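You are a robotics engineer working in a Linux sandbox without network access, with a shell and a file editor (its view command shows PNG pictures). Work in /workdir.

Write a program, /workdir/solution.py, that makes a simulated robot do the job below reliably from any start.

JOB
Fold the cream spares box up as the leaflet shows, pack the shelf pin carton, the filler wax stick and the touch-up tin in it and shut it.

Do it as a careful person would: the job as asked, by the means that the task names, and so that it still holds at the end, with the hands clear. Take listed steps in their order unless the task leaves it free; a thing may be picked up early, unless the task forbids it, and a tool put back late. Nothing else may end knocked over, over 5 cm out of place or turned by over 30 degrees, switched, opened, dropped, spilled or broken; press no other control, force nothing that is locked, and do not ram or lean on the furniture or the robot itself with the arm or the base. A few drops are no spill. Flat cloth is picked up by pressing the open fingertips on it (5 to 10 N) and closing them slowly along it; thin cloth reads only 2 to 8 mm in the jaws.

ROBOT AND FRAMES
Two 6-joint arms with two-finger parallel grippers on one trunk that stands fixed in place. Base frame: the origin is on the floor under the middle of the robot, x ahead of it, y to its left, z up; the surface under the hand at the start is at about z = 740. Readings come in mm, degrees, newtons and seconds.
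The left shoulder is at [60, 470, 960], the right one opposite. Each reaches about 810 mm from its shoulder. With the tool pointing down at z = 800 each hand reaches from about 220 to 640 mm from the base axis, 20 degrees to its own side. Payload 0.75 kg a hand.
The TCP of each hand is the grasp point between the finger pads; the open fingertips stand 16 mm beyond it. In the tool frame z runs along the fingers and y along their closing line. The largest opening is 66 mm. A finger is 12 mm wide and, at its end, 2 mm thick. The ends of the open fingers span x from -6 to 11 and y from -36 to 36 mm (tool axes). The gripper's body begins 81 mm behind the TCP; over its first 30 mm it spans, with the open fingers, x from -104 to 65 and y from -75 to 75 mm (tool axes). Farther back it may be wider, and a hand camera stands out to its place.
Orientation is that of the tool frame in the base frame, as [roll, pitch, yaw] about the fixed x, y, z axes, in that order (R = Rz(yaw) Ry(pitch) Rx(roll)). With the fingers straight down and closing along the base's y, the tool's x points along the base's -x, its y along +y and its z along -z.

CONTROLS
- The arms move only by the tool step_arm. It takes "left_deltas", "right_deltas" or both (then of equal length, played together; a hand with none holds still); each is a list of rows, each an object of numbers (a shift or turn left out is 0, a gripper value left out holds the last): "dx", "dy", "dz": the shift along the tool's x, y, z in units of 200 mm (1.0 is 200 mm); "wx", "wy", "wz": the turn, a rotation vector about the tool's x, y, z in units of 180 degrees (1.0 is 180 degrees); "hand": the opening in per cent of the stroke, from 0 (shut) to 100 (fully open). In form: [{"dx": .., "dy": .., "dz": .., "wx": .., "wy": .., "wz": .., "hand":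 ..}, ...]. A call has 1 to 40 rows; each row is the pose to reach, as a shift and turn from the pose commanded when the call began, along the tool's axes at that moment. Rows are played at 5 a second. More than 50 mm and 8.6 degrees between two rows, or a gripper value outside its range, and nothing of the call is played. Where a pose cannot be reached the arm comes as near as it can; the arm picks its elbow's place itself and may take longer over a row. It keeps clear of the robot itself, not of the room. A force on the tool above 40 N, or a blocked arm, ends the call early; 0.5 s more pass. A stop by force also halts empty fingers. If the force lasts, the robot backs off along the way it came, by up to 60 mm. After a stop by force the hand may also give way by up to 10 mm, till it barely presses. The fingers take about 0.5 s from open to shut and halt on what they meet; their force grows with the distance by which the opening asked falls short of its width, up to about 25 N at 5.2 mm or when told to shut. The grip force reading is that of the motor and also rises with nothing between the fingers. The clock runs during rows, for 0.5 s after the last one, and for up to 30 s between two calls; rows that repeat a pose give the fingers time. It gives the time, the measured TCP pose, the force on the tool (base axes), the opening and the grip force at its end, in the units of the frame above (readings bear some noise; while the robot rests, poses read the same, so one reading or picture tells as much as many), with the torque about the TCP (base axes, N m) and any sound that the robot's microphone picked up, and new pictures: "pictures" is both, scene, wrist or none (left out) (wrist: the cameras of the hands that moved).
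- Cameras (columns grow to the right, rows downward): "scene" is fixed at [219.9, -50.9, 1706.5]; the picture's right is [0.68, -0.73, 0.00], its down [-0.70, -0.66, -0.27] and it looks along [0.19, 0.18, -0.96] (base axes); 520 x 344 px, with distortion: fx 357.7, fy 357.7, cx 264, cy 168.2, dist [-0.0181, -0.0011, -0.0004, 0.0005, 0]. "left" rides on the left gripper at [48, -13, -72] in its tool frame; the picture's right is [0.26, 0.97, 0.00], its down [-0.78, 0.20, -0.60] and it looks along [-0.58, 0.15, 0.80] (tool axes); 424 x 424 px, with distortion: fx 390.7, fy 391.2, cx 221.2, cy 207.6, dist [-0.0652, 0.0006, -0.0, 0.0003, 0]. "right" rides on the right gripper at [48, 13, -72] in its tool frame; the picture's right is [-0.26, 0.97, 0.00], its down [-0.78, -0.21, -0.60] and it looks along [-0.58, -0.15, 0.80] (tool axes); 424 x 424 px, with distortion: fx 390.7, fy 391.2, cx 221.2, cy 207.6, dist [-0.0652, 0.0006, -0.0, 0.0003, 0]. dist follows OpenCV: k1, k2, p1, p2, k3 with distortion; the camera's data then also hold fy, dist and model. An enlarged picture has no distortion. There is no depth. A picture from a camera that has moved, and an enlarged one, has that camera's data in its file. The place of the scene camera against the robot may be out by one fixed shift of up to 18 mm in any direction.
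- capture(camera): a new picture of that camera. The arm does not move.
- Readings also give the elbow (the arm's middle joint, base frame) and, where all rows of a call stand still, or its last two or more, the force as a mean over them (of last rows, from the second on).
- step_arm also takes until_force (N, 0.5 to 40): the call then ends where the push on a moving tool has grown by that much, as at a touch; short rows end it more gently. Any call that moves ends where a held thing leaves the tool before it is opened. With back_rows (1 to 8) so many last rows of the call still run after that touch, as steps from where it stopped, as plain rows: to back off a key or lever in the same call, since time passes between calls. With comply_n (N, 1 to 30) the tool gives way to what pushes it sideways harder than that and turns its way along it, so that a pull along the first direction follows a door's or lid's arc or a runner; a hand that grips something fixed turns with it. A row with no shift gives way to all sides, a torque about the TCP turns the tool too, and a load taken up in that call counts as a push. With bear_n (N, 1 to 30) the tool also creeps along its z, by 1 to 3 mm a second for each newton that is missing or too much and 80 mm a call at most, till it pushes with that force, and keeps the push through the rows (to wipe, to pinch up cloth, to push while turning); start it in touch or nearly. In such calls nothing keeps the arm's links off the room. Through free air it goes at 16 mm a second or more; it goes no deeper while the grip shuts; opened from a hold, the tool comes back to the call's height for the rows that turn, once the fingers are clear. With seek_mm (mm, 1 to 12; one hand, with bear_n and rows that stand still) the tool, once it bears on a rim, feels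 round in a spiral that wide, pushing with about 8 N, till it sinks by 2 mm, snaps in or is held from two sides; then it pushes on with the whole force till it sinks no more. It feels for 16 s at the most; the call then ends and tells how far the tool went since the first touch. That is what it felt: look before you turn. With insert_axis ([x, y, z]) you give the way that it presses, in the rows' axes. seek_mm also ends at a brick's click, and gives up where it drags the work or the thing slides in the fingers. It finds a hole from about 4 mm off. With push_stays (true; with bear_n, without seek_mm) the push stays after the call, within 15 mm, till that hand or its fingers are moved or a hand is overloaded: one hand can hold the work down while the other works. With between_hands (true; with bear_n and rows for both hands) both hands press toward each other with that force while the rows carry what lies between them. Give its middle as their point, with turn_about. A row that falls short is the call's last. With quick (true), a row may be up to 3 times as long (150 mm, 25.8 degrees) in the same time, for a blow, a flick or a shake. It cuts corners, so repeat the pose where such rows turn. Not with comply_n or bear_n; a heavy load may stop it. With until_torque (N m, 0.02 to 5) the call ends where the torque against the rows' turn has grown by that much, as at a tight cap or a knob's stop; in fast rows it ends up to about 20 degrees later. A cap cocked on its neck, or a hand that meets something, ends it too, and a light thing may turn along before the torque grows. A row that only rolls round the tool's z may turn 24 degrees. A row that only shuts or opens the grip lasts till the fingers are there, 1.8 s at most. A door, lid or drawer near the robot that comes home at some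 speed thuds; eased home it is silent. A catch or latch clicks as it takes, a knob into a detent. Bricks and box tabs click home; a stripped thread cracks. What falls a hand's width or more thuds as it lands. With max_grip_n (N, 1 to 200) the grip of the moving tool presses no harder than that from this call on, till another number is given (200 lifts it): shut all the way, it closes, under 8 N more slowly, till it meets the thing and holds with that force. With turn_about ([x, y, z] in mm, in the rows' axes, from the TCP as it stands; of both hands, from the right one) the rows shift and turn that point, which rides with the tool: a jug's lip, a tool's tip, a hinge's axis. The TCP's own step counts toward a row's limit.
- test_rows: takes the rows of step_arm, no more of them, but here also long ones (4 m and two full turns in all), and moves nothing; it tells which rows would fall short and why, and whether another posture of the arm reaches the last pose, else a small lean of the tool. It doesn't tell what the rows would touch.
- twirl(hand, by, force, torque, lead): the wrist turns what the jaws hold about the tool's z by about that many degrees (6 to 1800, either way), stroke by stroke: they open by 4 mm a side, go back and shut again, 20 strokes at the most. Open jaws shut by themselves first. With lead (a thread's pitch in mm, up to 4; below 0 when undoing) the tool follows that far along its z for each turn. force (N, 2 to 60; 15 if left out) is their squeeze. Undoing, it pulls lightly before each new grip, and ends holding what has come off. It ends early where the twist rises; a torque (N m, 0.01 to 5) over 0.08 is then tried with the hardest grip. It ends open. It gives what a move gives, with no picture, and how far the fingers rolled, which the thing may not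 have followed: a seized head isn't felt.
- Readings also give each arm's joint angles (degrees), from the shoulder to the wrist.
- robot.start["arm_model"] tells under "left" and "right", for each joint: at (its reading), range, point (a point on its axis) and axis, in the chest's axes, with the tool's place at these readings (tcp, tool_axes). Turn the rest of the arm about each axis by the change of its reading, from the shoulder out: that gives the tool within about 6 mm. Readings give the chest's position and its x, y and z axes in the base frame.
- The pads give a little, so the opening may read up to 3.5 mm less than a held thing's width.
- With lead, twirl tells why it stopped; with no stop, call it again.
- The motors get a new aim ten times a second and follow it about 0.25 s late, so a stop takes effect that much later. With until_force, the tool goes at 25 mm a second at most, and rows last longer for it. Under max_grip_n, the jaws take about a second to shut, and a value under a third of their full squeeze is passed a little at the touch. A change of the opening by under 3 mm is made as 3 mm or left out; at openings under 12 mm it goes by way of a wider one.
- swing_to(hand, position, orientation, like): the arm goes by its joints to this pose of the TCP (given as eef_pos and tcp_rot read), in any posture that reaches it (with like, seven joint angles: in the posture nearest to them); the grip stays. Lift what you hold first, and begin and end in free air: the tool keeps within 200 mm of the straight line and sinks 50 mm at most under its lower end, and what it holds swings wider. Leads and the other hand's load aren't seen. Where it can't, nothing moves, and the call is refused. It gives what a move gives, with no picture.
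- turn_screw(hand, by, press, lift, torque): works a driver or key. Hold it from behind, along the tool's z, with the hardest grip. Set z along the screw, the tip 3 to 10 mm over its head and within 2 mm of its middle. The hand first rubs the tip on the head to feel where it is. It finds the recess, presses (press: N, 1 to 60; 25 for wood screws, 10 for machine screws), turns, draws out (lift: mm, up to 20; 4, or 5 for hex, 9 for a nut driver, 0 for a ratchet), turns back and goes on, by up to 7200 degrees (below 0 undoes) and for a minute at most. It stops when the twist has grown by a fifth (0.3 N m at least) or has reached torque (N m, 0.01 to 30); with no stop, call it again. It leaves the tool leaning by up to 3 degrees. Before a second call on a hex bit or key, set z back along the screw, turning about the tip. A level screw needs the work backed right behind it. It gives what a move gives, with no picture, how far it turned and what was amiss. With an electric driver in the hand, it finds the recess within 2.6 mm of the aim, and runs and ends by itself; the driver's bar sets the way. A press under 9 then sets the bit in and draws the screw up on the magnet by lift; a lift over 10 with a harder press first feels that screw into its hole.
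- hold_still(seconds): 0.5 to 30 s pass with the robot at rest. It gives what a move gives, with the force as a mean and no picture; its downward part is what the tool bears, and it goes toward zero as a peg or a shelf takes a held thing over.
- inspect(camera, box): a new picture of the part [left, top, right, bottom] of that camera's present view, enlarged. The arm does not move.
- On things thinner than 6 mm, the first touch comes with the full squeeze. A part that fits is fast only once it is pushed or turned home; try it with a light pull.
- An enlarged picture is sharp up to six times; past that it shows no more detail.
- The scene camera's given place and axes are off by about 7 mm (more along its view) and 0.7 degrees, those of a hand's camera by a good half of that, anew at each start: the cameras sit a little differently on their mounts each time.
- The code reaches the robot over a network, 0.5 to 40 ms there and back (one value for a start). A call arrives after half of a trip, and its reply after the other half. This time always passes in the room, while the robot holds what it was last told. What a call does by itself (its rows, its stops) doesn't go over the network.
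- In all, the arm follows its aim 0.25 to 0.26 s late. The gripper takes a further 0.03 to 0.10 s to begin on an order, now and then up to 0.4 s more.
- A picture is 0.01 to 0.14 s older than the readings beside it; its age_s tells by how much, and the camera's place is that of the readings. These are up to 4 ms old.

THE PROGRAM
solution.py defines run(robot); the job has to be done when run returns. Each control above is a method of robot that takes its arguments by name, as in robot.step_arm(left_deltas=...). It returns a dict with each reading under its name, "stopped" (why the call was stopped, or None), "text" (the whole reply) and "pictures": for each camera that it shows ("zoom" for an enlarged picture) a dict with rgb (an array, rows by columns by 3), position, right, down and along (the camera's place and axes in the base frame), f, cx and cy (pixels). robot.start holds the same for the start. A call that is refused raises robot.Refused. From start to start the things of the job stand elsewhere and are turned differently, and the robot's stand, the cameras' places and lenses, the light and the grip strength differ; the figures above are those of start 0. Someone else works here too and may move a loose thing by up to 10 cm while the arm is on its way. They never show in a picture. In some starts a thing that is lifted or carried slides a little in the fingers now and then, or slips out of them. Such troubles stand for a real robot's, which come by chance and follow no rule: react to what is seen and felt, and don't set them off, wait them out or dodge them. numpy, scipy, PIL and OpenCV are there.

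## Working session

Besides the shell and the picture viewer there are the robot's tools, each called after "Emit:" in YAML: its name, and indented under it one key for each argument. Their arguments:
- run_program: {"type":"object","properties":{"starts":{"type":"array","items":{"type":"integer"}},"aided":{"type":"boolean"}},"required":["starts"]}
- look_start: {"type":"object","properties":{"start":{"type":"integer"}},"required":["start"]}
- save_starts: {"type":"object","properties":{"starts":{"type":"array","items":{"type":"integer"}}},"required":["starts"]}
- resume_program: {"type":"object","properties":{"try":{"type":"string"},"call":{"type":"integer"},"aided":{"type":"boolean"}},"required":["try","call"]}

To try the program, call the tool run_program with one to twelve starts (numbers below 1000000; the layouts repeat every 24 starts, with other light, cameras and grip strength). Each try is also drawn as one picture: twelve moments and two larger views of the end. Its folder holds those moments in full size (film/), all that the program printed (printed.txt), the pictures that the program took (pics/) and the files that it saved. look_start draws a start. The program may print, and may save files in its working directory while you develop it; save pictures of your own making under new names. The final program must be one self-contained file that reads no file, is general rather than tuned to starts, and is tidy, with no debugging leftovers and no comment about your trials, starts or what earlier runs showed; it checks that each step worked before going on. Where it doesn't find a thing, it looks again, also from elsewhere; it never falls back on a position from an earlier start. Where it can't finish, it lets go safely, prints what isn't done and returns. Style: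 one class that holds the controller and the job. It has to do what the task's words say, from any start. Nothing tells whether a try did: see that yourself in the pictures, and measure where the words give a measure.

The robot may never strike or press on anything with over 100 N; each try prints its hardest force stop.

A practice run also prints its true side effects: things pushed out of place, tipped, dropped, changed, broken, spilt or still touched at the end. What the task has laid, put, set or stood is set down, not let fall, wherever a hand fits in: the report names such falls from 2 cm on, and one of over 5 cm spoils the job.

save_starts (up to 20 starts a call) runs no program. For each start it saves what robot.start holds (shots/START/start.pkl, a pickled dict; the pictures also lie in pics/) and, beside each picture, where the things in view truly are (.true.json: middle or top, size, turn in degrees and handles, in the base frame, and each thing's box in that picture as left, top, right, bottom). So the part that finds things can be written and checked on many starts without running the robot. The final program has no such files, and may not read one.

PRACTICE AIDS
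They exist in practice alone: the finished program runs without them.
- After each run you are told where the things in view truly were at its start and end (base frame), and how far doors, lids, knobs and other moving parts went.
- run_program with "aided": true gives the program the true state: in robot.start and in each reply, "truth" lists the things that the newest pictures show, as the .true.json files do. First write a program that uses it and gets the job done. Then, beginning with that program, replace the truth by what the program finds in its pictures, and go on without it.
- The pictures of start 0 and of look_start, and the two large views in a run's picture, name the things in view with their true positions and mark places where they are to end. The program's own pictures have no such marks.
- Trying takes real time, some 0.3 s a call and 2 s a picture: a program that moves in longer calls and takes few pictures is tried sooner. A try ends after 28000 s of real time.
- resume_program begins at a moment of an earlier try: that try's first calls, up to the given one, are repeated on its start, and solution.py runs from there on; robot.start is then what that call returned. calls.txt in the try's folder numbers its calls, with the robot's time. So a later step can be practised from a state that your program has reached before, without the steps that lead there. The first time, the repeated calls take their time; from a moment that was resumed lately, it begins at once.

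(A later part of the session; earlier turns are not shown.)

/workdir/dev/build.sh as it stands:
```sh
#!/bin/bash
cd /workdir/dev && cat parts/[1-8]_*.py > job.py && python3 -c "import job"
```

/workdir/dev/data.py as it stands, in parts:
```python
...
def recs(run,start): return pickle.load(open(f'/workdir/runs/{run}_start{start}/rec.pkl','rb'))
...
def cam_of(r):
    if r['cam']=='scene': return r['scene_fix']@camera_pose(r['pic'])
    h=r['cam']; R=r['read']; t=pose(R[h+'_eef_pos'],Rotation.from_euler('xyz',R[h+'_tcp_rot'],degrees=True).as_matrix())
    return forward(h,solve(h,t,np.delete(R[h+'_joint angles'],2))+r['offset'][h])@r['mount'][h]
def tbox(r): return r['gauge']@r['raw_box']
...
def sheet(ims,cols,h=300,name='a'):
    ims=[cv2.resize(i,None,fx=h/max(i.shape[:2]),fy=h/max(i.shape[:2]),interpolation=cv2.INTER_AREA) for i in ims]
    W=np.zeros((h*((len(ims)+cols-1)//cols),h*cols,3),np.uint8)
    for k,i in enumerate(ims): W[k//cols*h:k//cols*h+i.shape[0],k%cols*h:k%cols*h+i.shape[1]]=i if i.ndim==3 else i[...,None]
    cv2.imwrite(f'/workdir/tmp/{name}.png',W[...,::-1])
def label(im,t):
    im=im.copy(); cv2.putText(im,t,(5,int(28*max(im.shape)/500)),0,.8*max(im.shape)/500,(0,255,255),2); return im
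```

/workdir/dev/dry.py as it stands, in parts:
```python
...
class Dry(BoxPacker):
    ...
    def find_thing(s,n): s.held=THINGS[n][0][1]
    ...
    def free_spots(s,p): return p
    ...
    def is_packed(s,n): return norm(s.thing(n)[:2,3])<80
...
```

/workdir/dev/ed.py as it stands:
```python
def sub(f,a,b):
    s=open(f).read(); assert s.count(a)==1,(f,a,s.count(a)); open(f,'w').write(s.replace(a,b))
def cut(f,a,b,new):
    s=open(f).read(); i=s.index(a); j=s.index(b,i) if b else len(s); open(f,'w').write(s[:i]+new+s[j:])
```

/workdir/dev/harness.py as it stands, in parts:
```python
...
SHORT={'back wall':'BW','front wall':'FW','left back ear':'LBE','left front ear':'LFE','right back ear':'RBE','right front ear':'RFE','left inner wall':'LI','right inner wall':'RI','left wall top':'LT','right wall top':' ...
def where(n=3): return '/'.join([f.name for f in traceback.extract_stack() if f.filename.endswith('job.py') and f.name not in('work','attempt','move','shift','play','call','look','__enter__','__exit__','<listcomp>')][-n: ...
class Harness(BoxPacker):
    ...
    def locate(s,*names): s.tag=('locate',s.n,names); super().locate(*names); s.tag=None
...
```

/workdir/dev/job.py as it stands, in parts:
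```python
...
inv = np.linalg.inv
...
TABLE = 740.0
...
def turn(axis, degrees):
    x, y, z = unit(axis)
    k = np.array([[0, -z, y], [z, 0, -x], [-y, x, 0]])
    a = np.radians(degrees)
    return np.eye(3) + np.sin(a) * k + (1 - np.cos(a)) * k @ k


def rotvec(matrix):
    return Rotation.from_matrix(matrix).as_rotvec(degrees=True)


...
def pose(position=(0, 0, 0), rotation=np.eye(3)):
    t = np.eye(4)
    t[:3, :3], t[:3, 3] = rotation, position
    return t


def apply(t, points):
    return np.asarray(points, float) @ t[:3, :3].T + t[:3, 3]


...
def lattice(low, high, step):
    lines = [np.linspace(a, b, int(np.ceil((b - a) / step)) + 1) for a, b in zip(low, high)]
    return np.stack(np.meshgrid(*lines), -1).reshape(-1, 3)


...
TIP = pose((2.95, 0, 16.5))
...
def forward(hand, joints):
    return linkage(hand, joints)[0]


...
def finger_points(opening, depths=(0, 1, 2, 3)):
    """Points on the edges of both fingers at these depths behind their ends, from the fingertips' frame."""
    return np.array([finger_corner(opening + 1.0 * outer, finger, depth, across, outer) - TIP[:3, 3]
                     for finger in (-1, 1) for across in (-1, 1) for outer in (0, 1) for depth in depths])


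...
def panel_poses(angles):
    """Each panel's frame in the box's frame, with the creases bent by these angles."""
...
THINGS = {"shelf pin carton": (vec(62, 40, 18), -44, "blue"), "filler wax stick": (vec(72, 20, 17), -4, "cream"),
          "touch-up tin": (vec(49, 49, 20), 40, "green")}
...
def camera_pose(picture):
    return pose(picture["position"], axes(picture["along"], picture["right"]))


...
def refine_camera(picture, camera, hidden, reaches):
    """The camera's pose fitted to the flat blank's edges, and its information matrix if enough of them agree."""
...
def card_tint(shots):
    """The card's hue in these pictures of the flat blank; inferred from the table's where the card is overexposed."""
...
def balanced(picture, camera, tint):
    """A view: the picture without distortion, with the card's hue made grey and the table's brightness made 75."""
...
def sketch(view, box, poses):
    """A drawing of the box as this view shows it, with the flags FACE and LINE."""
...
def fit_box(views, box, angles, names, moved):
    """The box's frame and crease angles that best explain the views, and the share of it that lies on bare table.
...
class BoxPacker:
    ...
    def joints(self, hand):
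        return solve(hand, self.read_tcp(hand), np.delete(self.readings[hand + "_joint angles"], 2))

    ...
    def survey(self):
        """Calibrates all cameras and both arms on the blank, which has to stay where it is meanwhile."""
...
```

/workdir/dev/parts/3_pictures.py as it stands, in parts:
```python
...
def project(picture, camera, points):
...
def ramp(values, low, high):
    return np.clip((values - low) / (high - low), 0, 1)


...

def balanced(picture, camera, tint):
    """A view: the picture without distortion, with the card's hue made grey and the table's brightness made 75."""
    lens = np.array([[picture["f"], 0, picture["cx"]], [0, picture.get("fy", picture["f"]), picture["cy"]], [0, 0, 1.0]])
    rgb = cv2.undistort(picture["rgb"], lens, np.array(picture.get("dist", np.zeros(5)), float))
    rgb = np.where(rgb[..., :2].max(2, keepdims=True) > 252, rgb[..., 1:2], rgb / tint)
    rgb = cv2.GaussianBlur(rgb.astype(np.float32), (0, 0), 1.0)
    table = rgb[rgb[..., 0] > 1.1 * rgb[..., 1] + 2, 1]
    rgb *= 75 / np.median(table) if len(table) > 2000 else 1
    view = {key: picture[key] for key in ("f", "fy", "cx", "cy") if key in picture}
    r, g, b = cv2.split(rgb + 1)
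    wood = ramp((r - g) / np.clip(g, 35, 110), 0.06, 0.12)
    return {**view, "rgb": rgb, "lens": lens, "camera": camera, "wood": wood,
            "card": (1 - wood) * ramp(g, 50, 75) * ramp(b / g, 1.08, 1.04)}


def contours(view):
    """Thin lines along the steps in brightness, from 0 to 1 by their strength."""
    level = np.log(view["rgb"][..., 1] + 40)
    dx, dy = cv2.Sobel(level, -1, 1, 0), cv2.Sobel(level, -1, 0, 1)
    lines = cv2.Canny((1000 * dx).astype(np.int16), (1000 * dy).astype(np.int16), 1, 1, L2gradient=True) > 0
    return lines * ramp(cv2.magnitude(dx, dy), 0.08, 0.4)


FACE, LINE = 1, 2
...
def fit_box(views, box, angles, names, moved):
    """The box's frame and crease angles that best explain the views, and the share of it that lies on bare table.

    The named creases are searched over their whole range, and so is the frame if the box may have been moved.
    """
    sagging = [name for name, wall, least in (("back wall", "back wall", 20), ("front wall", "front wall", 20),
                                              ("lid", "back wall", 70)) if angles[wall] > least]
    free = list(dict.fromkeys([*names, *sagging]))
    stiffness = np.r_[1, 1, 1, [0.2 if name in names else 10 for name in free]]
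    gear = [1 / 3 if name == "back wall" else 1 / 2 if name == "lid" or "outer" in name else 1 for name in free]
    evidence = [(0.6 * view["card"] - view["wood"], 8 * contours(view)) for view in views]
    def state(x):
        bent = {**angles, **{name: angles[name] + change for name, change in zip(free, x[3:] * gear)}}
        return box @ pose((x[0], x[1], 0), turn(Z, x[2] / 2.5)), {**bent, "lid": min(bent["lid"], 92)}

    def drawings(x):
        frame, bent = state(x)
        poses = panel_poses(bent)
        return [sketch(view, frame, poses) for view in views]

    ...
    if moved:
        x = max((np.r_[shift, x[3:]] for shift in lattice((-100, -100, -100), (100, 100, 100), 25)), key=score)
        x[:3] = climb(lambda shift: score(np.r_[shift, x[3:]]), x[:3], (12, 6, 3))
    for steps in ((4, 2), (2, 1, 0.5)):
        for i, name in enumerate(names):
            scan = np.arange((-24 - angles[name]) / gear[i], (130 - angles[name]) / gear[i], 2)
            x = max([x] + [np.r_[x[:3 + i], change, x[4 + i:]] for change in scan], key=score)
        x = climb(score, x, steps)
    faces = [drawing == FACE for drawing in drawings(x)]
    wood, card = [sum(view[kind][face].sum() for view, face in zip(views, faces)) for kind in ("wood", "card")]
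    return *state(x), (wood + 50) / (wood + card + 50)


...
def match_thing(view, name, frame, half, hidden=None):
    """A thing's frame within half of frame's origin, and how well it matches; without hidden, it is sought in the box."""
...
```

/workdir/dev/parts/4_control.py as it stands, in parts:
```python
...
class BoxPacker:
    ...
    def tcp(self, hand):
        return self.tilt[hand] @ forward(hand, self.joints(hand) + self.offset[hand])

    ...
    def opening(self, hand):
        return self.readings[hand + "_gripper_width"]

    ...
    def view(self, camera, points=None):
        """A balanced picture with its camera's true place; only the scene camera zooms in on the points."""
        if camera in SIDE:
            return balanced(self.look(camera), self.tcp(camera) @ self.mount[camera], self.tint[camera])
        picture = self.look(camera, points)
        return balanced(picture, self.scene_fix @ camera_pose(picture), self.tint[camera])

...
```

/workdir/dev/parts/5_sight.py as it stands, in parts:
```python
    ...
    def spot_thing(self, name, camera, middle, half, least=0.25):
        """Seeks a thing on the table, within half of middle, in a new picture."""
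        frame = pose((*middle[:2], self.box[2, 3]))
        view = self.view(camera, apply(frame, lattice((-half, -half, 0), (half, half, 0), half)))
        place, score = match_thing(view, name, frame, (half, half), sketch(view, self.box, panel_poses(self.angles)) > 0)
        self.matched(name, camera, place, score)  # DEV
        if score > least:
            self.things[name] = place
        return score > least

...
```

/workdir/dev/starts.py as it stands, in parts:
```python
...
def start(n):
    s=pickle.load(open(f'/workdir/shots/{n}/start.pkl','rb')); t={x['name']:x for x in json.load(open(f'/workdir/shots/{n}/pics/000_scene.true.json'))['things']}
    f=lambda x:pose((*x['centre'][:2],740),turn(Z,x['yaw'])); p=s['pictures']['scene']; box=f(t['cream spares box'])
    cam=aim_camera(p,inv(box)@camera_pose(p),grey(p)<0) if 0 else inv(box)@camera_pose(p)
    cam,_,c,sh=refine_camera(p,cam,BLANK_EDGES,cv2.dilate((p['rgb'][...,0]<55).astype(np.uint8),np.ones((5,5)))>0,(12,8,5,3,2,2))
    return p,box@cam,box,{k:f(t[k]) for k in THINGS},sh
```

```bash
cd /workdir/dev && ls /workdir/shots | tr '\n' ' ' && cat > t_survey.py <<'E'
from data import *
import job, time
np.set_printoptions(precision=2,suppress=True,linewidth=220)
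class R:
    class Refused(Exception): pass
class Rep(BoxPacker):
    def __init__(s,run,st):
        s.R=recs(run,st); r=R(); r.start=pickle.load(open(f'/workdir/shots/{st%24}/start.pkl','rb')); super().__init__(r)
        s.C=[r for r in s.R if 'calibrate' in r['where']]; s.mount=dict(s.C[0]['mount'])
    def park(s,h): pass
    def look(s,cam,points=None): return s.R[0 if points is None else 1]['pic']
    def log(s,*a): print('   ',*a)
    def photograph_blank(s,h):
        o=[]
        for r in s.C:
            if r['cam']==h: s.readings=r['read']; o.append((s.joints(h),r['pic']))
        return o
if __name__=='__main__':
  for st in eval(sys.argv[2]):
    s=Rep(sys.argv[1],st); t=time.time()
    try: s.survey()
    except Failed as e: print(e)
    g=s.box@inv(s.R[0]['raw_box']); b=s.R[0]['raw_box']
    print(st,len(s.C),'gauge',apply(g,b[:3,3])-b[:3,3],rotvec(g[:3,:3]),s.tint,round(time.time()-t,1))
E
python3 t_survey.py 053 '[0,1,2,8,12,13,19,22]' 2>&1 | cut -c1-330 | head -40
```

```text
0 1 10 11 12 13 14 15 16 17 18 19 2 20 21 22 23 3 4 5 6 7 8 9     cal 18.63048945892366 16 [ -3.64 -13.2    0.28   1.08  -0.21  -0.16   0.18  -1.49   1.73   1.54   1.16  -2.56  -2.84   0.13   0.25  -0.46   0.11   0.09   0.7   -0.06   0.11  -0.24  -1.26   1.14   1.55  -1.93  -4.94   0.19  -0.01   0.48  -0.08
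  -0.07]
0 16 gauge [-2.39  3.58  0.28] [0.   0.   0.68] {'left': array([1.06, 1.  , 0.86]), 'right': array([1.11, 1.  , 0.82]), 'scene': array([1.11, 1.  , 0.83])} 4.0
    cal 34.60861941840089 16 [-13.37  -3.1   -0.25   0.1   -0.23   0.16  -0.65   0.03  -0.28   1.84   0.88   0.18  -0.22  -0.06   0.27   0.09  -0.12   0.33   2.02   0.75  -0.15  -4.82  -2.44   5.05   5.69  -2.44   3.7    0.26  -0.3   -0.12  -0.24
  -0.62]
1 16 gauge [ 5.33 -0.05 -0.25] [0.   0.   0.38] {'left': array([1.02, 1.  , 0.93]), 'right': array([1.07, 1.  , 0.91]), 'scene': array([1.08, 1.  , 0.89])} 4.1
    cal 14.704315196036259 15 [-6.98 -3.27  0.59  0.49  0.35  0.42 -0.15 -2.58 -0.26  0.12 -1.01 -0.76 -0.17  0.1   0.54 -0.28  0.4  -0.55  0.21 -0.1  -0.2   0.65 -2.3   2.31  0.21  1.32  3.17  0.3   0.09  0.22  0.01  0.16]
2 15 gauge [6.28 3.34 0.59] [0.   0.   0.48] {'left': array([1.12, 1.  , 0.84]), 'right': array([1.13, 1.  , 0.85]), 'scene': array([1.15, 1.  , 0.82])} 3.8
    cal 14.146369033176398 16 [ -9.7  -17.8    0.38  -0.63   0.75  -0.12  -0.14  -1.37  -0.25  -0.85  -2.72   1.62   5.5    0.39  -0.1    0.01   0.06   0.2   -0.93   0.06  -0.19   1.66   1.49  -1.87   0.02  -0.37   7.06  -0.04   0.37   0.66  -0.06
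  -0.12]
8 16 gauge [-0.78 -0.9   0.38] [ 0.    0.   -0.32] {'left': array([1.1 , 1.  , 0.83]), 'right': array([1.09, 1.  , 0.83]), 'scene': array([1.09, 1.  , 0.84])} 4.1
    cal 22.361413255686656 16 [-3.79 -7.97  0.53  0.16  1.1   0.4  -0.47 -1.75 -0.72 -2.26  2.04 -3.    2.37 -0.4   0.47 -0.16  0.13 -0.16 -0.48  0.17  0.25 -0.03  1.16 -1.94  7.69 -1.76 -1.65 -0.04 -0.11  0.08 -0.14 -0.42]
12 16 gauge [ 0.23 -1.32  0.53] [ 0.    0.   -0.56] {'left': array([1.05, 1.  , 0.92]), 'right': array([1.1 , 1.  , 0.87]), 'scene': array([1.17, 1.  , 0.85])} 3.6
    cal 29.172000541574434 15 [-1.07 -5.24 -0.49 -0.66  1.09 -0.03  0.18 -4.03  2.78 -3.65  0.1  -0.13 -0.06 -0.15  0.23 -0.05  0.19  0.09 -0.37  0.1   0.41  1.95  1.96  0.19  0.09 -0.22 -2.51 -0.14 -0.07  0.19  0.31 -0.18]
13 16 gauge [-9.65  3.37 -0.49] [0.   0.   0.13] {'left': array([1.11, 1.  , 0.83]), 'right': array([1.09, 1.  , 0.84]), 'scene': array([1.1 , 1.  , 0.83])} 3.6
    cal 18.97927711159342 15 [ 2.04 -9.51  0.07  1.61  1.02  0.46 -0.48 -2.99 -0.88 -2.08  0.05 -1.63 -8.28 -0.31 -0.05 -0.3   0.08 -0.17  0.07 -0.11  0.38 -0.42 -1.35 -0.83 -0.16 -0.96 -7.32 -0.07 -0.06  0.47  0.05 -0.14]
19 15 gauge [ 3.34 -0.03  0.07] [ 0.    0.   -0.04] {'left': array([1.1 , 1.  , 0.86]), 'right': array([1.08, 1.  , 0.87]), 'scene': array([1.05, 1.  , 0.88])} 3.5
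    cal 19.624645079676245 16 [-2.82 -3.38  0.44  0.73  0.51  0.03 -0.05 -0.18 -2.6  -1.47  3.05  5.18  1.69 -0.16  0.73 -0.36  0.14 -0.01 -0.71 -0.14  0.03  0.47 -0.2  -1.38 -0.02  0.41 -8.52  0.09 -0.15  0.11 -0.04  0.  ]
22 16 gauge [ 4.7  -1.78  0.44] [ 0.    0.   -0.52] {'left': array([0.97, 1.  , 0.95]), 'right': array([1.08, 1.  , 0.9 ]), 'scene': array([1.03, 1.  , 0.91])} 4.2
```

```bash
cd /workdir/dev && cat > t_fit.py <<'E'
from data import *
import time
np.set_printoptions(precision=1,suppress=True,linewidth=220)
def prep(run,st):
    R=recs(run,st); z=[r for r in R if r['where']=='survey'][0]; g=[r for r in R if r['gauge'] is not None][0]
    rough=inv(g['box'])@g['scene_fix']@camera_pose(z['pic'])
    cam,info=refine_camera(z['pic'],rough,np.zeros(z['pic']['rgb'].shape[:2],bool),(12,8,5,3,3))
    fix=g['box']@cam@inv(camera_pose(z['pic']))
    for r in R: r['scene_fix']=fix; r['gauge']=g['gauge']
    G={}
    for r in R:
        if r['tag']: G.setdefault(r['tag'],[]).append(r)
    L=[g for t,g in G.items() if t[0]=='locate']
    tint={r['cam']:card_tint([(r['pic'],inv(tbox(r))@cam_of(r))]) for r in L[0]}
    return L,tint
if __name__=='__main__':
  for st in eval(sys.argv[1]):
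    L,tint=prep('052',st); E=[]; t0=time.time()
    for i,g in enumerate(L):
        r=g[-1]; K=r['known']; names=r['tag'][2]
        names=[n for n in names]
        views=[balanced(q['pic'],cam_of(q),tint[q['cam']]) for q in g if q['cam']=='scene' or q['read'][q['cam']+'_gripper_width']>15]
        box,a,mis=fit_box(views,r['box'],r['angles'],names,False)
        D=inv(tbox(r))@box; e=np.r_[D[:2,3],rotvec(D[:3,:3])[2]]; E.append(np.r_[e,mis])
        bad=[n for n in a if abs(a[n]-K[n])>(7 if n in names or n in('lid','front wall','back wall') else 22)]
        if bad or abs(e[:2]).max()>2 or abs(e[2])>1 or mis>.025: print(st,i,r['where'][-40:],f'mis={mis:.3f}',e,*[f"{SHORT[n]}={a[n]:.0f}/{K[n]:.0f}" for n in a if n in names or n in bad],flush=True)
    E=np.array(E); print(st,len(L),'med abs',np.median(abs(E),0)*[1,1,1,100],'p90',np.percentile(abs(E),90,0)*[1,1,1,100],round(time.time()-t0),flush=True)
E
(python3 t_fit.py '[0,1,2,5]' > ../tmp/f1.txt 2>&1 &  python3 t_fit.py '[9,14,19,20]' > ../tmp/f2.txt 2>&1; wait); cat ../tmp/f1.txt ../tmp/f2.txt | cut -c1-200 | head -80
```

```text
0 0 is_square mis=0.034 [1.  0.1 0. ]
0 1 is_square mis=0.054 [1.1 0.  0.1]
0 2 is_square mis=0.056 [ 1.1  0.1 -0. ]
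0 3 crease_back_ear/raise_flap mis=0.029 [ 0.3 -0.1 -0.1]
0 4 crease_back_ear/raise_flap mis=0.074 [-0.5  0.4 -0.1] LBE=19/19
0 5 is_bent mis=0.065 [ 0.7 -0.6 -0. ] LBE=104/103
0 6 crease_back_ear/raise_flap mis=0.043 [0.6 0.3 0.2]
0 7 crease_back_ear/raise_flap mis=0.044 [ 0.9 -0.3  0.1] RBE=20/19
0 8 is_bent mis=0.073 [-0.7 -0.1  0. ] RBE=102/103
0 9 crease_back_wall mis=0.055 [ 1.3 -0.7  0. ]
0 10 is_bent mis=0.075 [ 0.4  0.  -0.1] BW=35/34
0 11 is_square mis=0.025 [0.7 0.  0.1]
0 13 crease_front_wall/raise_flap mis=0.189 [-0.5  0.  -0. ] FW=2/1
0 14 crease_front_wall/raise_flap mis=0.195 [-0.5  0.5 -0.2] FW=35/33
0 15 crease_front_wall mis=0.177 [0.3 0.6 0.1]
0 16 is_bent mis=0.028 [1.1 0.2 0.3] FW=86/86
0 18 is_bent mis=0.041 [ 0.5  0.5 -0.1] LFE=100/102
0 19 crease_front_ear mis=0.054 [ 1.5 -0.   0.1]
0 20 is_bent mis=0.047 [-0.4 -0.1 -0.1] RFE=94/98
0 21 is_square mis=0.161 [  1.1 -10.2   0.1] FW=103/86 BW=0/33
0 22 is_square mis=0.149 [ 0.3 -7.6  0.1] FW=103/86 BW=-0/33
0 23 fold_side/crease_side/raise_flap mis=0.039 [-0.2 -0.4 -0.4]
0 24 fold_side/crease_side/raise_flap mis=0.225 [ 1.5 -7.2  0.7] LI=22/-0
0 25 fold_side/crease_side/raise_flap mis=0.153 [-2.9 12.9 -2.3] LI=31/-1
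0 26 fold_side/crease_side/raise_flap mis=0.164 [-38.1  11.1  -3.9] LI=62/0
0 27 fold_side/crease_side/raise_flap mis=0.061 [-0.3 -1.1 -0.3]
0 28 fold_side/crease_side/raise_flap mis=0.086 [-0.4  4.2 -0.3] LI=12/0
0 29 fold_side/crease_side/raise_flap mis=0.123 [-16.5  -5.9  -2.9] LI=38/1
0 30 fold_side/crease_side/raise_flap mis=0.092 [-2.4 -0.9  0.6] LI=14/-0
0 31 med abs [0.7 0.4 0.1 6.1] p90 [ 2.4  7.6  0.7 17.7] 36
1 7 crease_back_ear/raise_flap mis=0.032 [-0.7 -1.1  0. ]
1 8 crease_back_ear/raise_flap mis=0.026 [-0.5 -0.5 -0.4] RBE=19/20
1 29 is_bent mis=0.010 [ 1.3  1.  -0. ] RFE=85/98
1 34 fold_side mis=0.137 [ 3.5  1.  -0.3] LO=51/90 LT=4/80 LI=14/99
1 38 fold_side mis=0.180 [ 1.  -0.3 -0.2] RO=50/90 RT=1/69 RI=20/109
1 39 fold_side/roll_side mis=0.107 [-0.1 -0.9 -0.5] RO=89/90
1 46 is_bent mis=0.019 [ 0.3 -0.  -0.8] LW=102/91
1 47 crease_wing/holding_front_wall mis=0.018 [ 0.7 -2.   0. ]
1 48 is_bent mis=0.019 [ 0.7  3.  -0.2] RW=92/92
1 50 shut_lid/is_bent mis=0.025 [ 1.  0. -0.] LID=12/83 TUCK=62/96
1 52 med abs [0.7 0.6 0.2 1. ] p90 [1.4 1.4 0.5 2.5] 73
2 4 crease_back_ear/raise_flap mis=0.051 [ 0.1 -1.3  0.2] LBE=18/20
2 5 is_bent mis=0.018 [-2.1 -0.2 -0.1] LBE=104/103
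2 7 crease_back_ear/raise_flap mis=0.028 [ 0.   0.5 -0. ] RBE=20/20
2 13 crease_front_wall/raise_flap mis=0.032 [ 1.2 -0.2  0.2] FW=-1/1
2 14 crease_front_wall/raise_flap mis=0.042 [-0.5 -0.5 -0. ] FW=34/34
2 15 crease_front_wall mis=0.069 [ 0.2 -0.7 -0.2]
2 17 crease_front_ear mis=0.004 [-2.3 -0.2  0.3]
2 19 crease_front_ear mis=0.027 [1.2 0.4 0.3]
2 23 fold_side/crease_side/raise_flap mis=0.033 [1. 0. 0.] LI=16/21
2 25 fold_side mis=0.069 [-2.3  0.5 -0.3] LT=1/42 LI=21/61
2 26 fold_side/roll_side mis=0.019 [ 1.6 -0.3  0.4] FW=100/86 LO=44/46
2 27 fold_side/roll_side mis=0.078 [ 1.4 15.   0.6] BW=74/41 LO=58/50
2 28 med abs [1.2 0.3 0.1 2. ] p90 [2.  0.9 0.3 5.6] 38
5 24 fold_side mis=0.089 [0.2 0.9 0.2] LO=50/90 LT=4/74 LI=18/105
5 28 fold_side mis=0.124 [-0.5 -0.3 -0.3] RO=50/90 RT=1/75 RI=20/104
5 38 shut_lid/is_bent mis=0.067 [-0.5 -0.  -0.2] LID=42/87 TUCK=63/93
5 40 med abs [0.4 0.5 0.1 0.6] p90 [0.9 0.9 0.2 1.6] 58
9 0 is_square mis=0.031 [ 0.9 -0.1 -0. ]
9 6 crease_back_ear/raise_flap mis=0.027 [ 0.5 -1.1  0. ]
9 9 crease_back_wall mis=0.035 [ 1.  -0.6  0. ]
9 10 is_bent mis=0.029 [ 0.5 -0.4 -0.2] BW=34/35
9 25 fold_side mis=0.096 [ 1.   0.4 -0.4] LO=50/90 LT=10/79 LI=9/100
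9 29 fold_side mis=0.137 [-0.2  0.1 -0. ] RO=51/90 RT=1/74 RI=17/105
9 30 is_square mis=0.029 [ 0.3  0.3 -0.2]
9 31 is_bent mis=0.036 [ 0.1  0.2 -0.1] TUCK=-1/0
9 33 is_bent mis=0.033 [-0.2  0.2 -0.4] TUCK=62/62
9 35 is_bent mis=0.036 [0.1 0.5 0.1] LW=91/91
9 36 crease_wing/holding_front_wall mis=0.057 [ 0.5  0.3 -0.1]
9 37 is_bent mis=0.038 [0.4 0.  0. ] RW=92/92
9 39 shut_lid/is_bent mis=0.101 [ 0.   0.2 -0.2] LID=36/77 TUCK=62/100
9 41 med abs [0.5 0.3 0.1 1.4] p90 [1.1 0.5 0.3 3.8] 56
14 4 crease_back_ear/raise_flap mis=0.046 [0.  1.  0.1] LBE=20/19
14 7 crease_back_ear/raise_flap mis=0.047 [0.5 0.5 0.2] RBE=20/19
14 25 fold_side mis=0.108 [ 0.4  0.5 -0. ] LO=51/90 LT=9/74 LI=11/105
14 29 fold_side mis=0.178 [-0.4  0.1 -0.2] RO=51/90 RT=9/81 RI=11/99
14 38 shut_lid/is_bent mis=0.032 [ 0.3  1.1 -0.2] LID=11/86 TUCK=63/93
14 40 med abs [0.4 0.5 0.1 0.7] p90 [1.  1.  0.3 3.3] 59
19 4 crease_back_ear/raise_flap mis=0.042 [-0.3  0.9 -0.1] LBE=18/18
19 13 crease_front_wall/raise_flap mis=0.093 [ 1. -0. -0.] FW=1/1
```

```bash
cd /workdir/dev && tail -n +20 ../tmp/f2.txt | cut -c1-200 | head -30; cat > t_m.py <<'E'
from t_fit import *
ims=[]
for st,ii in eval(sys.argv[1]):
    L,tint=prep('052',st); print(st,{k:v.round(2).tolist() for k,v in tint.items()})
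    for i in ii:
        for q in L[i]:
            if q['cam']=='scene' or q['read'][q['cam']+'_gripper_width']>15:
                v=balanced(q['pic'],cam_of(q),tint[q['cam']]); d=sketch(v,tbox(q),panel_poses(q['known']))
                ims.append(q['pic']['rgb']); ims.append(label(np.dstack([255*v['wood'],200*v['card'],255*(d==FACE)]).astype(np.uint8),f'{st}:{i}'))
sheet(ims,6,300)
E
python3 t_m.py '[(0,(1,13)),(19,(13,)),(2,(15,))]'
```

```text
14 40 med abs [0.4 0.5 0.1 0.7] p90 [1.  1.  0.3 3.3] 59
19 4 crease_back_ear/raise_flap mis=0.042 [-0.3  0.9 -0.1] LBE=18/18
19 13 crease_front_wall/raise_flap mis=0.093 [ 1. -0. -0.] FW=1/1
19 14 crease_front_wall/raise_flap mis=0.094 [0.2 0.  0.1] FW=34/34
19 15 crease_front_wall mis=0.114 [0.5 0.3 0.2]
19 21 is_square mis=0.121 [-1.5 -7.2 -0.2] FW=103/86 BW=-0/33
19 22 is_square mis=0.112 [-1.7 -7.  -0.2] FW=102/86 BW=-0/33
19 23 fold_side/crease_side/raise_flap mis=0.050 [ 0.1  0.9 -0.2]
19 24 fold_side/crease_side/raise_flap mis=0.084 [-13.9  -2.7   0.6] BW=21/31 LI=32/0
19 25 fold_side/crease_side/raise_flap mis=0.032 [-0.5 -0.   0. ] LI=-1/0
19 26 fold_side/crease_side/raise_flap mis=0.035 [-0.9 -0.3 -0.1] LI=3/0
19 28 fold_side/crease_side/raise_flap mis=0.039 [-0.   1.5  0. ] LI=20/19
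19 31 med abs [0.9 0.5 0.2 1.8] p90 [1.5 1.5 0.3 9.4] 39
20 7 crease_back_ear/raise_flap mis=0.064 [ 0.5  0.5 -0. ] RBE=20/19
20 25 fold_side mis=0.116 [0.3 0.6 0. ] LO=50/90 LT=5/80 LI=14/99
20 26 fold_side/crease_side/raise_flap mis=0.021 [-0.2  2.1 -0.3]
20 27 fold_side/crease_side/raise_flap mis=0.028 [-0.4 -0.1  0. ] RI=18/19
20 29 fold_side mis=0.165 [-0.5 -0.3 -0.1] RO=50/90 RT=1/81 RI=19/98
20 30 is_bent mis=0.027 [-0.7  0.1  0.1] TUCK=0/-0
20 32 is_bent mis=0.026 [-0.5  0.   0.1] TUCK=62/63
20 34 is_bent mis=0.027 [-0.4  0.4  0.1] LW=91/92
20 35 crease_wing/holding_front_wall mis=0.054 [-0.7  0.2 -0.1]
20 40 shut_lid/is_bent mis=0.082 [-0.5  0.   0.2] LID=92/87 TUCK=63/92
20 42 med abs [0.5 0.4 0.1 1.4] p90 [1.  0.8 0.2 5.1] 58
0 {'scene': [1.12, 1.0, 0.82], 'left': [1.05, 1.0, 0.87], 'right': [1.1, 1.0, 0.83]}
19 {'scene': [1.05, 1.0, 0.89], 'left': [1.1, 1.0, 0.86], 'right': [1.08, 1.0, 0.87]}
2 {'scene': [1.14, 1.0, 0.83], 'left': [1.12, 1.0, 0.84], 'right': [1.13, 1.0, 0.85]}
```

View /workdir/tmp/a.png

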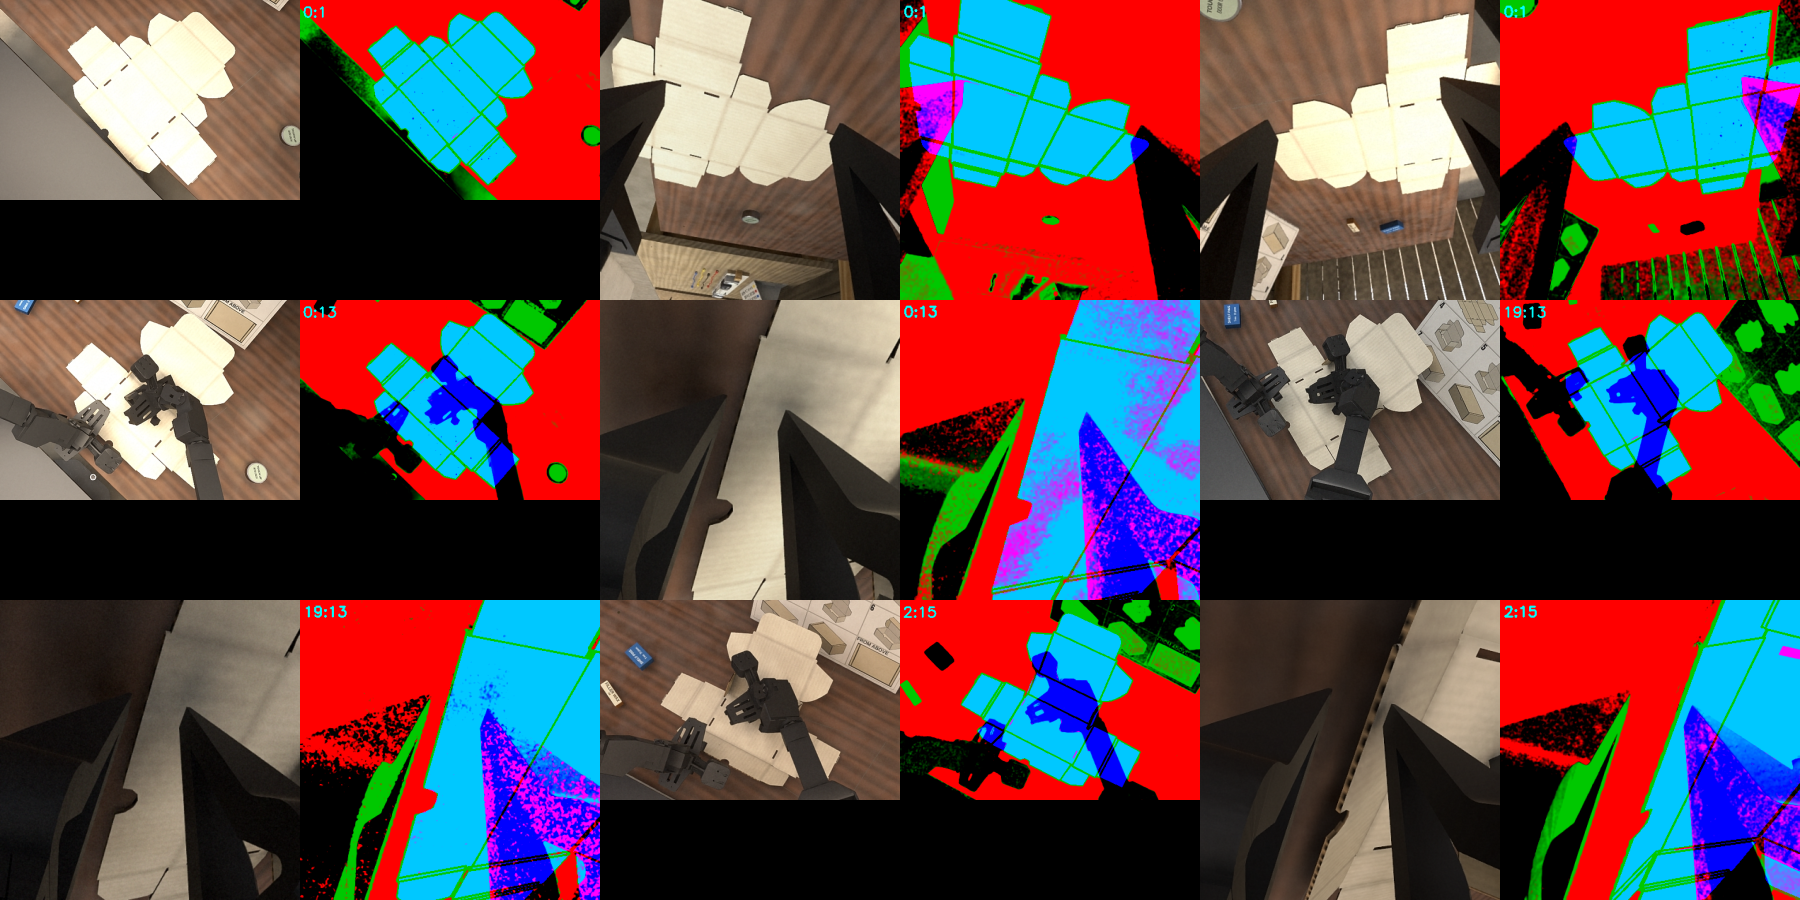

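```bash
cd /workdir/dev && python3 - <<'E'
from ed import *
f='parts/3_pictures.py'
cut(f,'def balanced(','def contours(','''def balanced(picture, camera, tint, solids=()):
    """A view: the picture without distortion, with the card's hue made grey and the table's brightness made 75.

    It tells how much each pixel looks like card and like wood, but not where the solids, given as points, cover it.
    """
    lens = np.array([[picture["f"], 0, picture["cx"]], [0, picture.get("fy", picture["f"]), picture["cy"]], [0, 0, 1.0]])
    rgb = cv2.undistort(picture["rgb"], lens, np.array(picture.get("dist", np.zeros(5)), float))
    rgb = np.where(rgb[..., :2].max(2, keepdims=True) > 252, rgb[..., 1:2], rgb / tint)
    rgb = cv2.GaussianBlur(rgb.astype(np.float32), (0, 0), 1.0)
    table = rgb[rgb[..., 0] > 1.1 * rgb[..., 1] + 2, 1]
    rgb *= 75 / np.median(table) if len(table) > 2000 else 1
    view = {key: picture[key] for key in ("f", "fy", "cx", "cy") if key in picture}
    r, g, b = cv2.split(rgb + 1)
    uncovered = np.ones_like(g)
    for points in solids:
        cv2.fillConvexPoly(uncovered, cv2.convexHull(project(view, camera, points).astype(np.int32)), 0)
    uncovered = cv2.erode(uncovered, np.ones((9, 9)))
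    wood = ramp((r - g) / np.clip(g, 35, 110), 0.06, 0.12) * ramp(r / g, 1.04, 1.07)
    return {**view, "rgb": rgb, "lens": lens, "camera": camera, "uncovered": uncovered, "wood": wood * uncovered,
            "card": (1 - wood) * ramp(g, 50, 75) * ramp(b / g, 1.08, 1.04) * uncovered}


''')
sub(f,'return lines * ramp(cv2.magnitude(dx, dy), 0.08, 0.4)','return lines * ramp(cv2.magnitude(dx, dy), 0.08, 0.4) * view["uncovered"]')
sub(f,'''and the share of it that lies on bare table.
''','''and the share of it on bare table in the first.
''')
cut(f,'    faces = [drawing == FACE for drawing in drawings(x)]','    return *state(x)','''    wood, card = [views[0][kind][drawings(x)[0] == FACE].sum() for kind in ("wood", "card")]
''')
f='parts/4_control.py'
sub(f,'''            return balanced(self.look(camera), self.tcp(camera) @ self.mount[camera], self.tint[camera])
''','''            picture, tcp = self.look(camera), self.tcp(camera)
            fingers = np.split(apply(tcp @ TIP, finger_points(self.opening(camera), (0, 65))), 2)
            return balanced(picture, tcp @ self.mount[camera], self.tint[camera], fingers)
''')
f='parts/5_sight.py'
sub(f,'''        place, score = match_thing(view, name, frame, (half, half), sketch(view, self.box, panel_poses(self.angles)) > 0)
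''','''        hidden = (sketch(view, self.box, panel_poses(self.angles)) > 0) | (view["uncovered"] == 0)
        place, score = match_thing(view, name, frame, (half, half), hidden)
''')
sub('data.py',"return forward(h,solve","return r.get('tilt',{h:np.eye(4)})[h]@forward(h,solve")
open('data.py','a').write('''def view_of(q,tint=None):
    c=cam_of(q); h=q['cam']; tint=tint or q['tint']
    return balanced(q['pic'],c,tint[h],() if h=='scene' else np.split(apply(c@inv(q['mount'][h])@TIP,finger_points(q['read'][h+'_gripper_width'],(0,65))),2))
''')
sub('t_fit.py',"balanced(q['pic'],cam_of(q),tint[q['cam']])","view_of(q,tint)")
sub('t_m.py',"balanced(q['pic'],cam_of(q),tint[q['cam']])","view_of(q,tint)")
sub('t_fit.py',"        views=[","        if r['where']=='fold_side' or 'shut_lid' in r['where']: r['angles']=dict(K)\n        views=[")
E
./build.sh; python3 t_m.py '[(0,(1,13)),(19,(13,)),(2,(15,))]' >/dev/null; (python3 t_fit.py '[0,1,2,5]' > ../tmp/f1.txt 2>&1 &  python3 t_fit.py '[9,14,19,20]' > ../tmp/f2.txt 2>&1; wait); cat ../tmp/f1.txt ../tmp/f2.txt | cut -c1-200 | head -80
```

```text
0 21 is_square mis=0.105 [  1.1 -10.2   0.1] FW=103/86 BW=0/33
0 22 is_square mis=0.101 [ 0.3 -7.6  0.1] FW=103/86 BW=-0/33
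0 24 fold_side/crease_side/raise_flap mis=0.173 [-19.7 -10.5  -1.7] BW=39/32 LI=45/-0
0 25 fold_side/crease_side/raise_flap mis=0.172 [-30.2  16.5  -6.3] LI=53/-1
0 26 fold_side/crease_side/raise_flap mis=0.153 [-38.1  11.1  -4.1] LI=60/0
0 27 fold_side/crease_side/raise_flap mis=0.015 [-0.2 -0.6 -0.3] BW=0/14
0 28 fold_side/crease_side/raise_flap mis=0.057 [-14.4  -4.   -2.3] LI=35/0
0 29 fold_side/crease_side/raise_flap mis=0.062 [-14.9  -4.   -2.3] LI=35/1
0 30 fold_side/crease_side/raise_flap mis=0.047 [-2.9 -1.3  0.2] LI=13/-0
0 31 med abs [0.7 0.5 0.1 0.3] p90 [14.9 10.2  2.3 10.5] 39
1 29 is_bent mis=0.003 [ 1.3  1.  -0. ] RFE=85/98
1 46 is_bent mis=0.005 [ 0.3 -0.  -0.8] LW=102/91
1 47 crease_wing/holding_front_wall mis=0.006 [ 0.7 -2.   0. ]
1 48 is_bent mis=0.008 [ 0.7  3.  -0.2] RW=92/92
1 52 med abs [0.8 0.5 0.2 0.3] p90 [1.3 1.5 0.5 0.6] 77
2 5 is_bent mis=0.003 [-2.1 -0.2 -0.1] LBE=104/103
2 17 crease_front_ear mis=0.005 [-2.3 -0.2  0.3]
2 27 fold_side/roll_side mis=0.093 [22.1  7.2  0.6] BW=61/41 LID=-15/-0 LO=42/50
2 28 med abs [1.1 0.2 0.2 0.5] p90 [1.9 0.8 0.3 0.7] 32
5 40 med abs [0.4 0.5 0.1 0.4] p90 [0.9 0.9 0.2 1.1] 58
9 41 med abs [0.5 0.3 0.1 0.3] p90 [1.2 0.5 0.3 1.3] 61
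14 40 med abs [0.5 0.5 0.1 0.2] p90 [1.  1.  0.3 0.4] 61
19 21 is_square mis=0.108 [-1.5 -7.2 -0.2] FW=103/86 BW=-0/33
19 22 is_square mis=0.102 [-1.7 -7.  -0.2] FW=102/86 BW=-0/33
19 24 fold_side/crease_side/raise_flap mis=0.015 [-1.4  0.5 -0.4] BW=20/31 LI=10/0
19 26 fold_side/crease_side/raise_flap mis=0.017 [-7.3  1.4 -0.5] LI=22/0
19 31 med abs [0.9 0.5 0.2 0.3] p90 [1.5 1.4 0.3 1.5] 33
20 26 fold_side/crease_side/raise_flap mis=0.013 [-0.2  2.1 -0.3]
20 35 crease_wing/holding_front_wall mis=0.029 [-0.7  0.2 -0.1]
20 37 carry_tray/holding_front_wall mis=0.026 [-0.2 -0.1  0.2]
20 42 med abs [0.5 0.4 0.1 0.6] p90 [1.  0.8 0.2 1.4] 60
```

View /workdir/tmp/a.png

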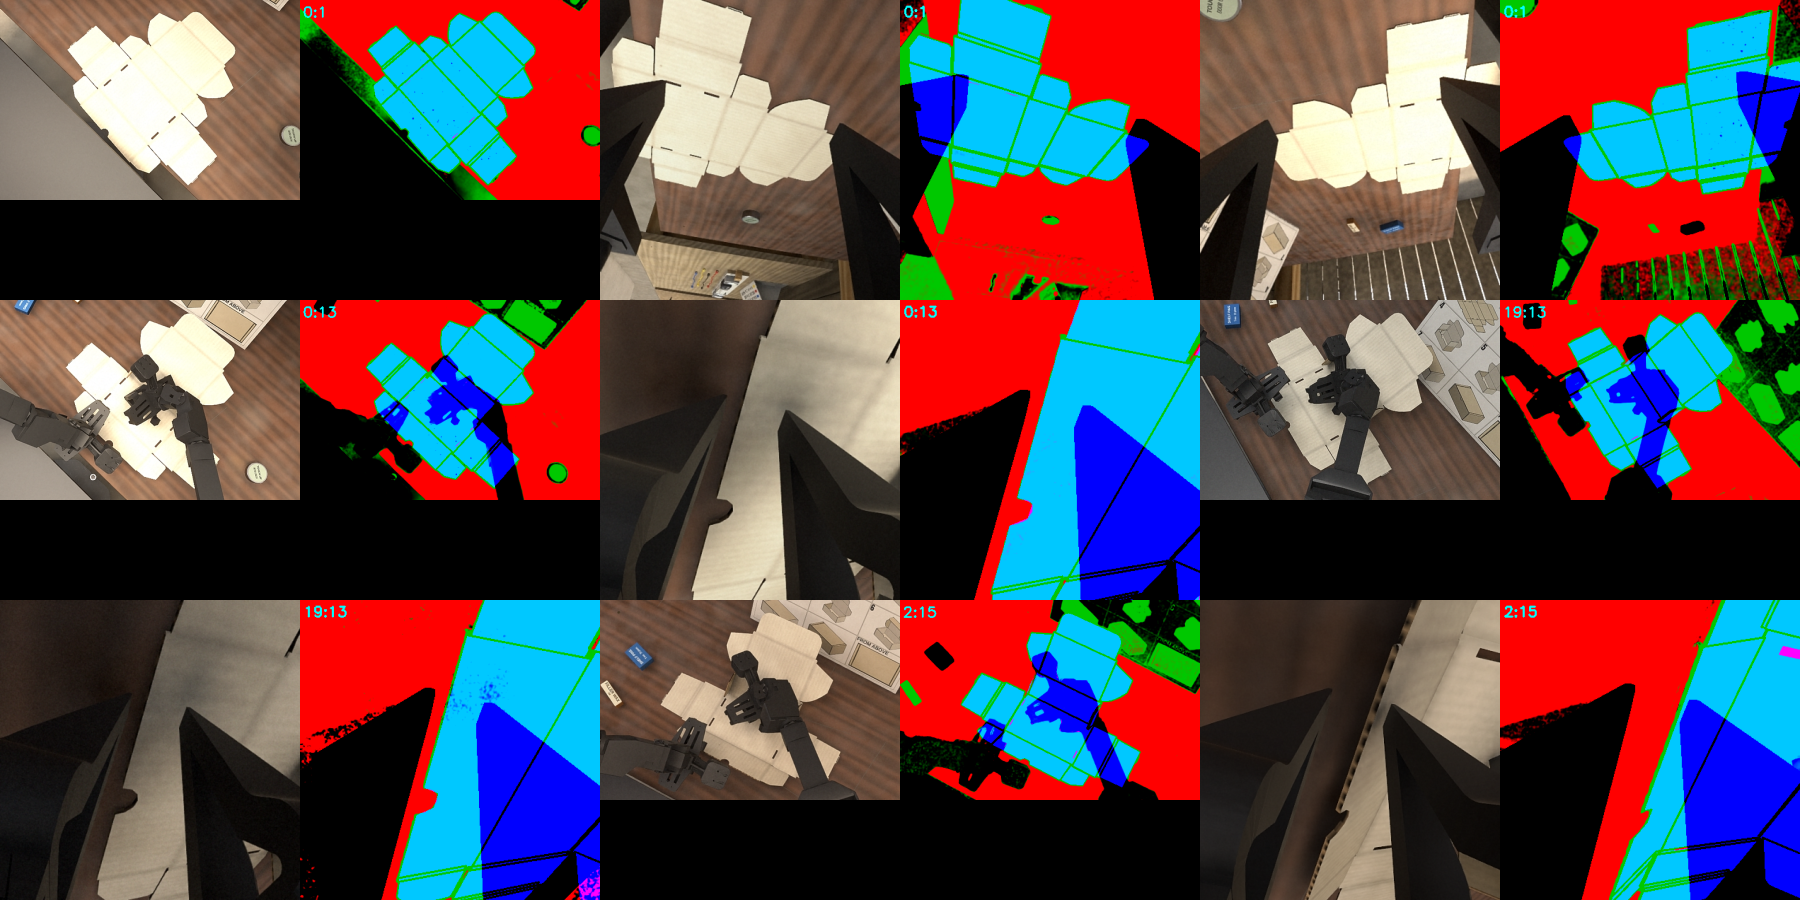

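```bash
cd /workdir/dev && cat > t_smoke.py <<'E'
from t_survey import *
from harness import Harness
for st in (8,13,22):
    s=Rep('053',st); s.log=lambda *a:0; s.survey()
    s.matched=lambda n,c,p,sc: print('  ',n,c,round(sc,2),p[:2,3],s.R[0]['items'].get(n,{}).get('centre'))
    s.rest=lambda:0
    s.look=lambda cam,points=None: s.R[0]['pic']
    s.grip={'left':0,'right':0}
    for n in THINGS: s.find_thing(n)
    print(len(s.free_spots(lattice((330, 300, TABLE), (530, 420, TABLE), 40))))
    b=s.box; s.box=b@pose((60,-40,0),turn(Z,12)); s.fitted=lambda v,box,a,n,m: print('  fit',m,(inv(b)@box)[:2,3]); t=time.time(); s.locate(); print(time.time()-t)
    print([s.is_packed(n) for n in THINGS])
E
python3 t_smoke.py 2>&1 | cut -c1-200 | head -60; python3 dry.py '[18]' 'xxxx' 0 | tail -5 | cut -c1-200
```

```text
   shelf pin carton scene 0.54 [361.5 288. ] [359.0, 287.0, 749.0]
   filler wax stick scene 0.73 [234. 306.] [231.0, 305.0, 748.0]
   touch-up tin scene 0.0 [174. 261.] [399.0, -236.0, 750.0]
   touch-up tin scene 0.64 [ 397.5 -236. ] [399.0, -236.0, 750.0]
19
  fit 0.0031835686 [-1.39  1.13]
0.19823312759399414
  fit 0.0031835686 [-1.39  1.13]
   shelf pin carton box 0.0 [313.75  95.53] [359.0, 287.0, 749.0]
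  fit 0.0031835686 [-1.39  1.13]
   filler wax stick box 0.03 [261.06 -33.78] [231.0, 305.0, 748.0]
  fit 0.0031835686 [-1.39  1.13]
   touch-up tin box 0.0 [313.75  95.53] [399.0, -236.0, 750.0]
[False, False, False]
   shelf pin carton scene 0.52 [390.  205.5] [398.0, 201.0, 749.0]
   filler wax stick scene 0.75 [379.5 340.5] [388.0, 337.0, 748.0]
   touch-up tin scene 0.0 [370.5 333. ] [356.0, -356.0, 750.0]
   touch-up tin scene 0.47 [ 346.5 -353. ] [356.0, -356.0, 750.0]
19
  fit 0.10139164 [52.63  1.88]
  fit 0.005424091 [-0.31  0.85]
1.3340649604797363
  fit 0.005424091 [-0.31  0.85]
   shelf pin carton box 0.0 [220.47  74.51] [398.0, 201.0, 749.0]
  fit 0.005424091 [-0.31  0.85]
   filler wax stick box 0.01 [224.86  73.51] [388.0, 337.0, 748.0]
  fit 0.005424091 [-0.31  0.85]
   touch-up tin box 0.0 [220.47  74.51] [356.0, -356.0, 750.0]
[False, False, False]
   shelf pin carton scene 0.54 [519.   82.5] [512.0, 86.0, 749.0]
   filler wax stick scene 0.81 [448.5 328.5] [438.0, 330.0, 748.0]
   touch-up tin scene 0.0 [171. 486.] [255.0, -349.0, 750.0]
   touch-up tin scene 0.45 [ 258. -350.] [255.0, -349.0, 750.0]
21
  fit 0.09022651 [ 39.06 -11.22]
  fit 0.0044304165 [-0.9   1.24]
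1.2237045764923096
  fit 0.0044304165 [-0.9   1.24]
   shelf pin carton box 0.0 [301.86  10.8 ] [512.0, 86.0, 749.0]
  fit 0.0044304165 [-0.9   1.24]
   filler wax stick box 0.01 [ 255.47 -121.07] [438.0, 330.0, 748.0]
  fit 0.0044304165 [-0.9   1.24]
   touch-up tin box 0.0 [301.86  10.8 ] [255.0, -349.0, 750.0]
[False, False, False]
18 carton>[330, 340] stick>[490, 340] tin>[330, -340] carton>l stick>l tin>r 
```

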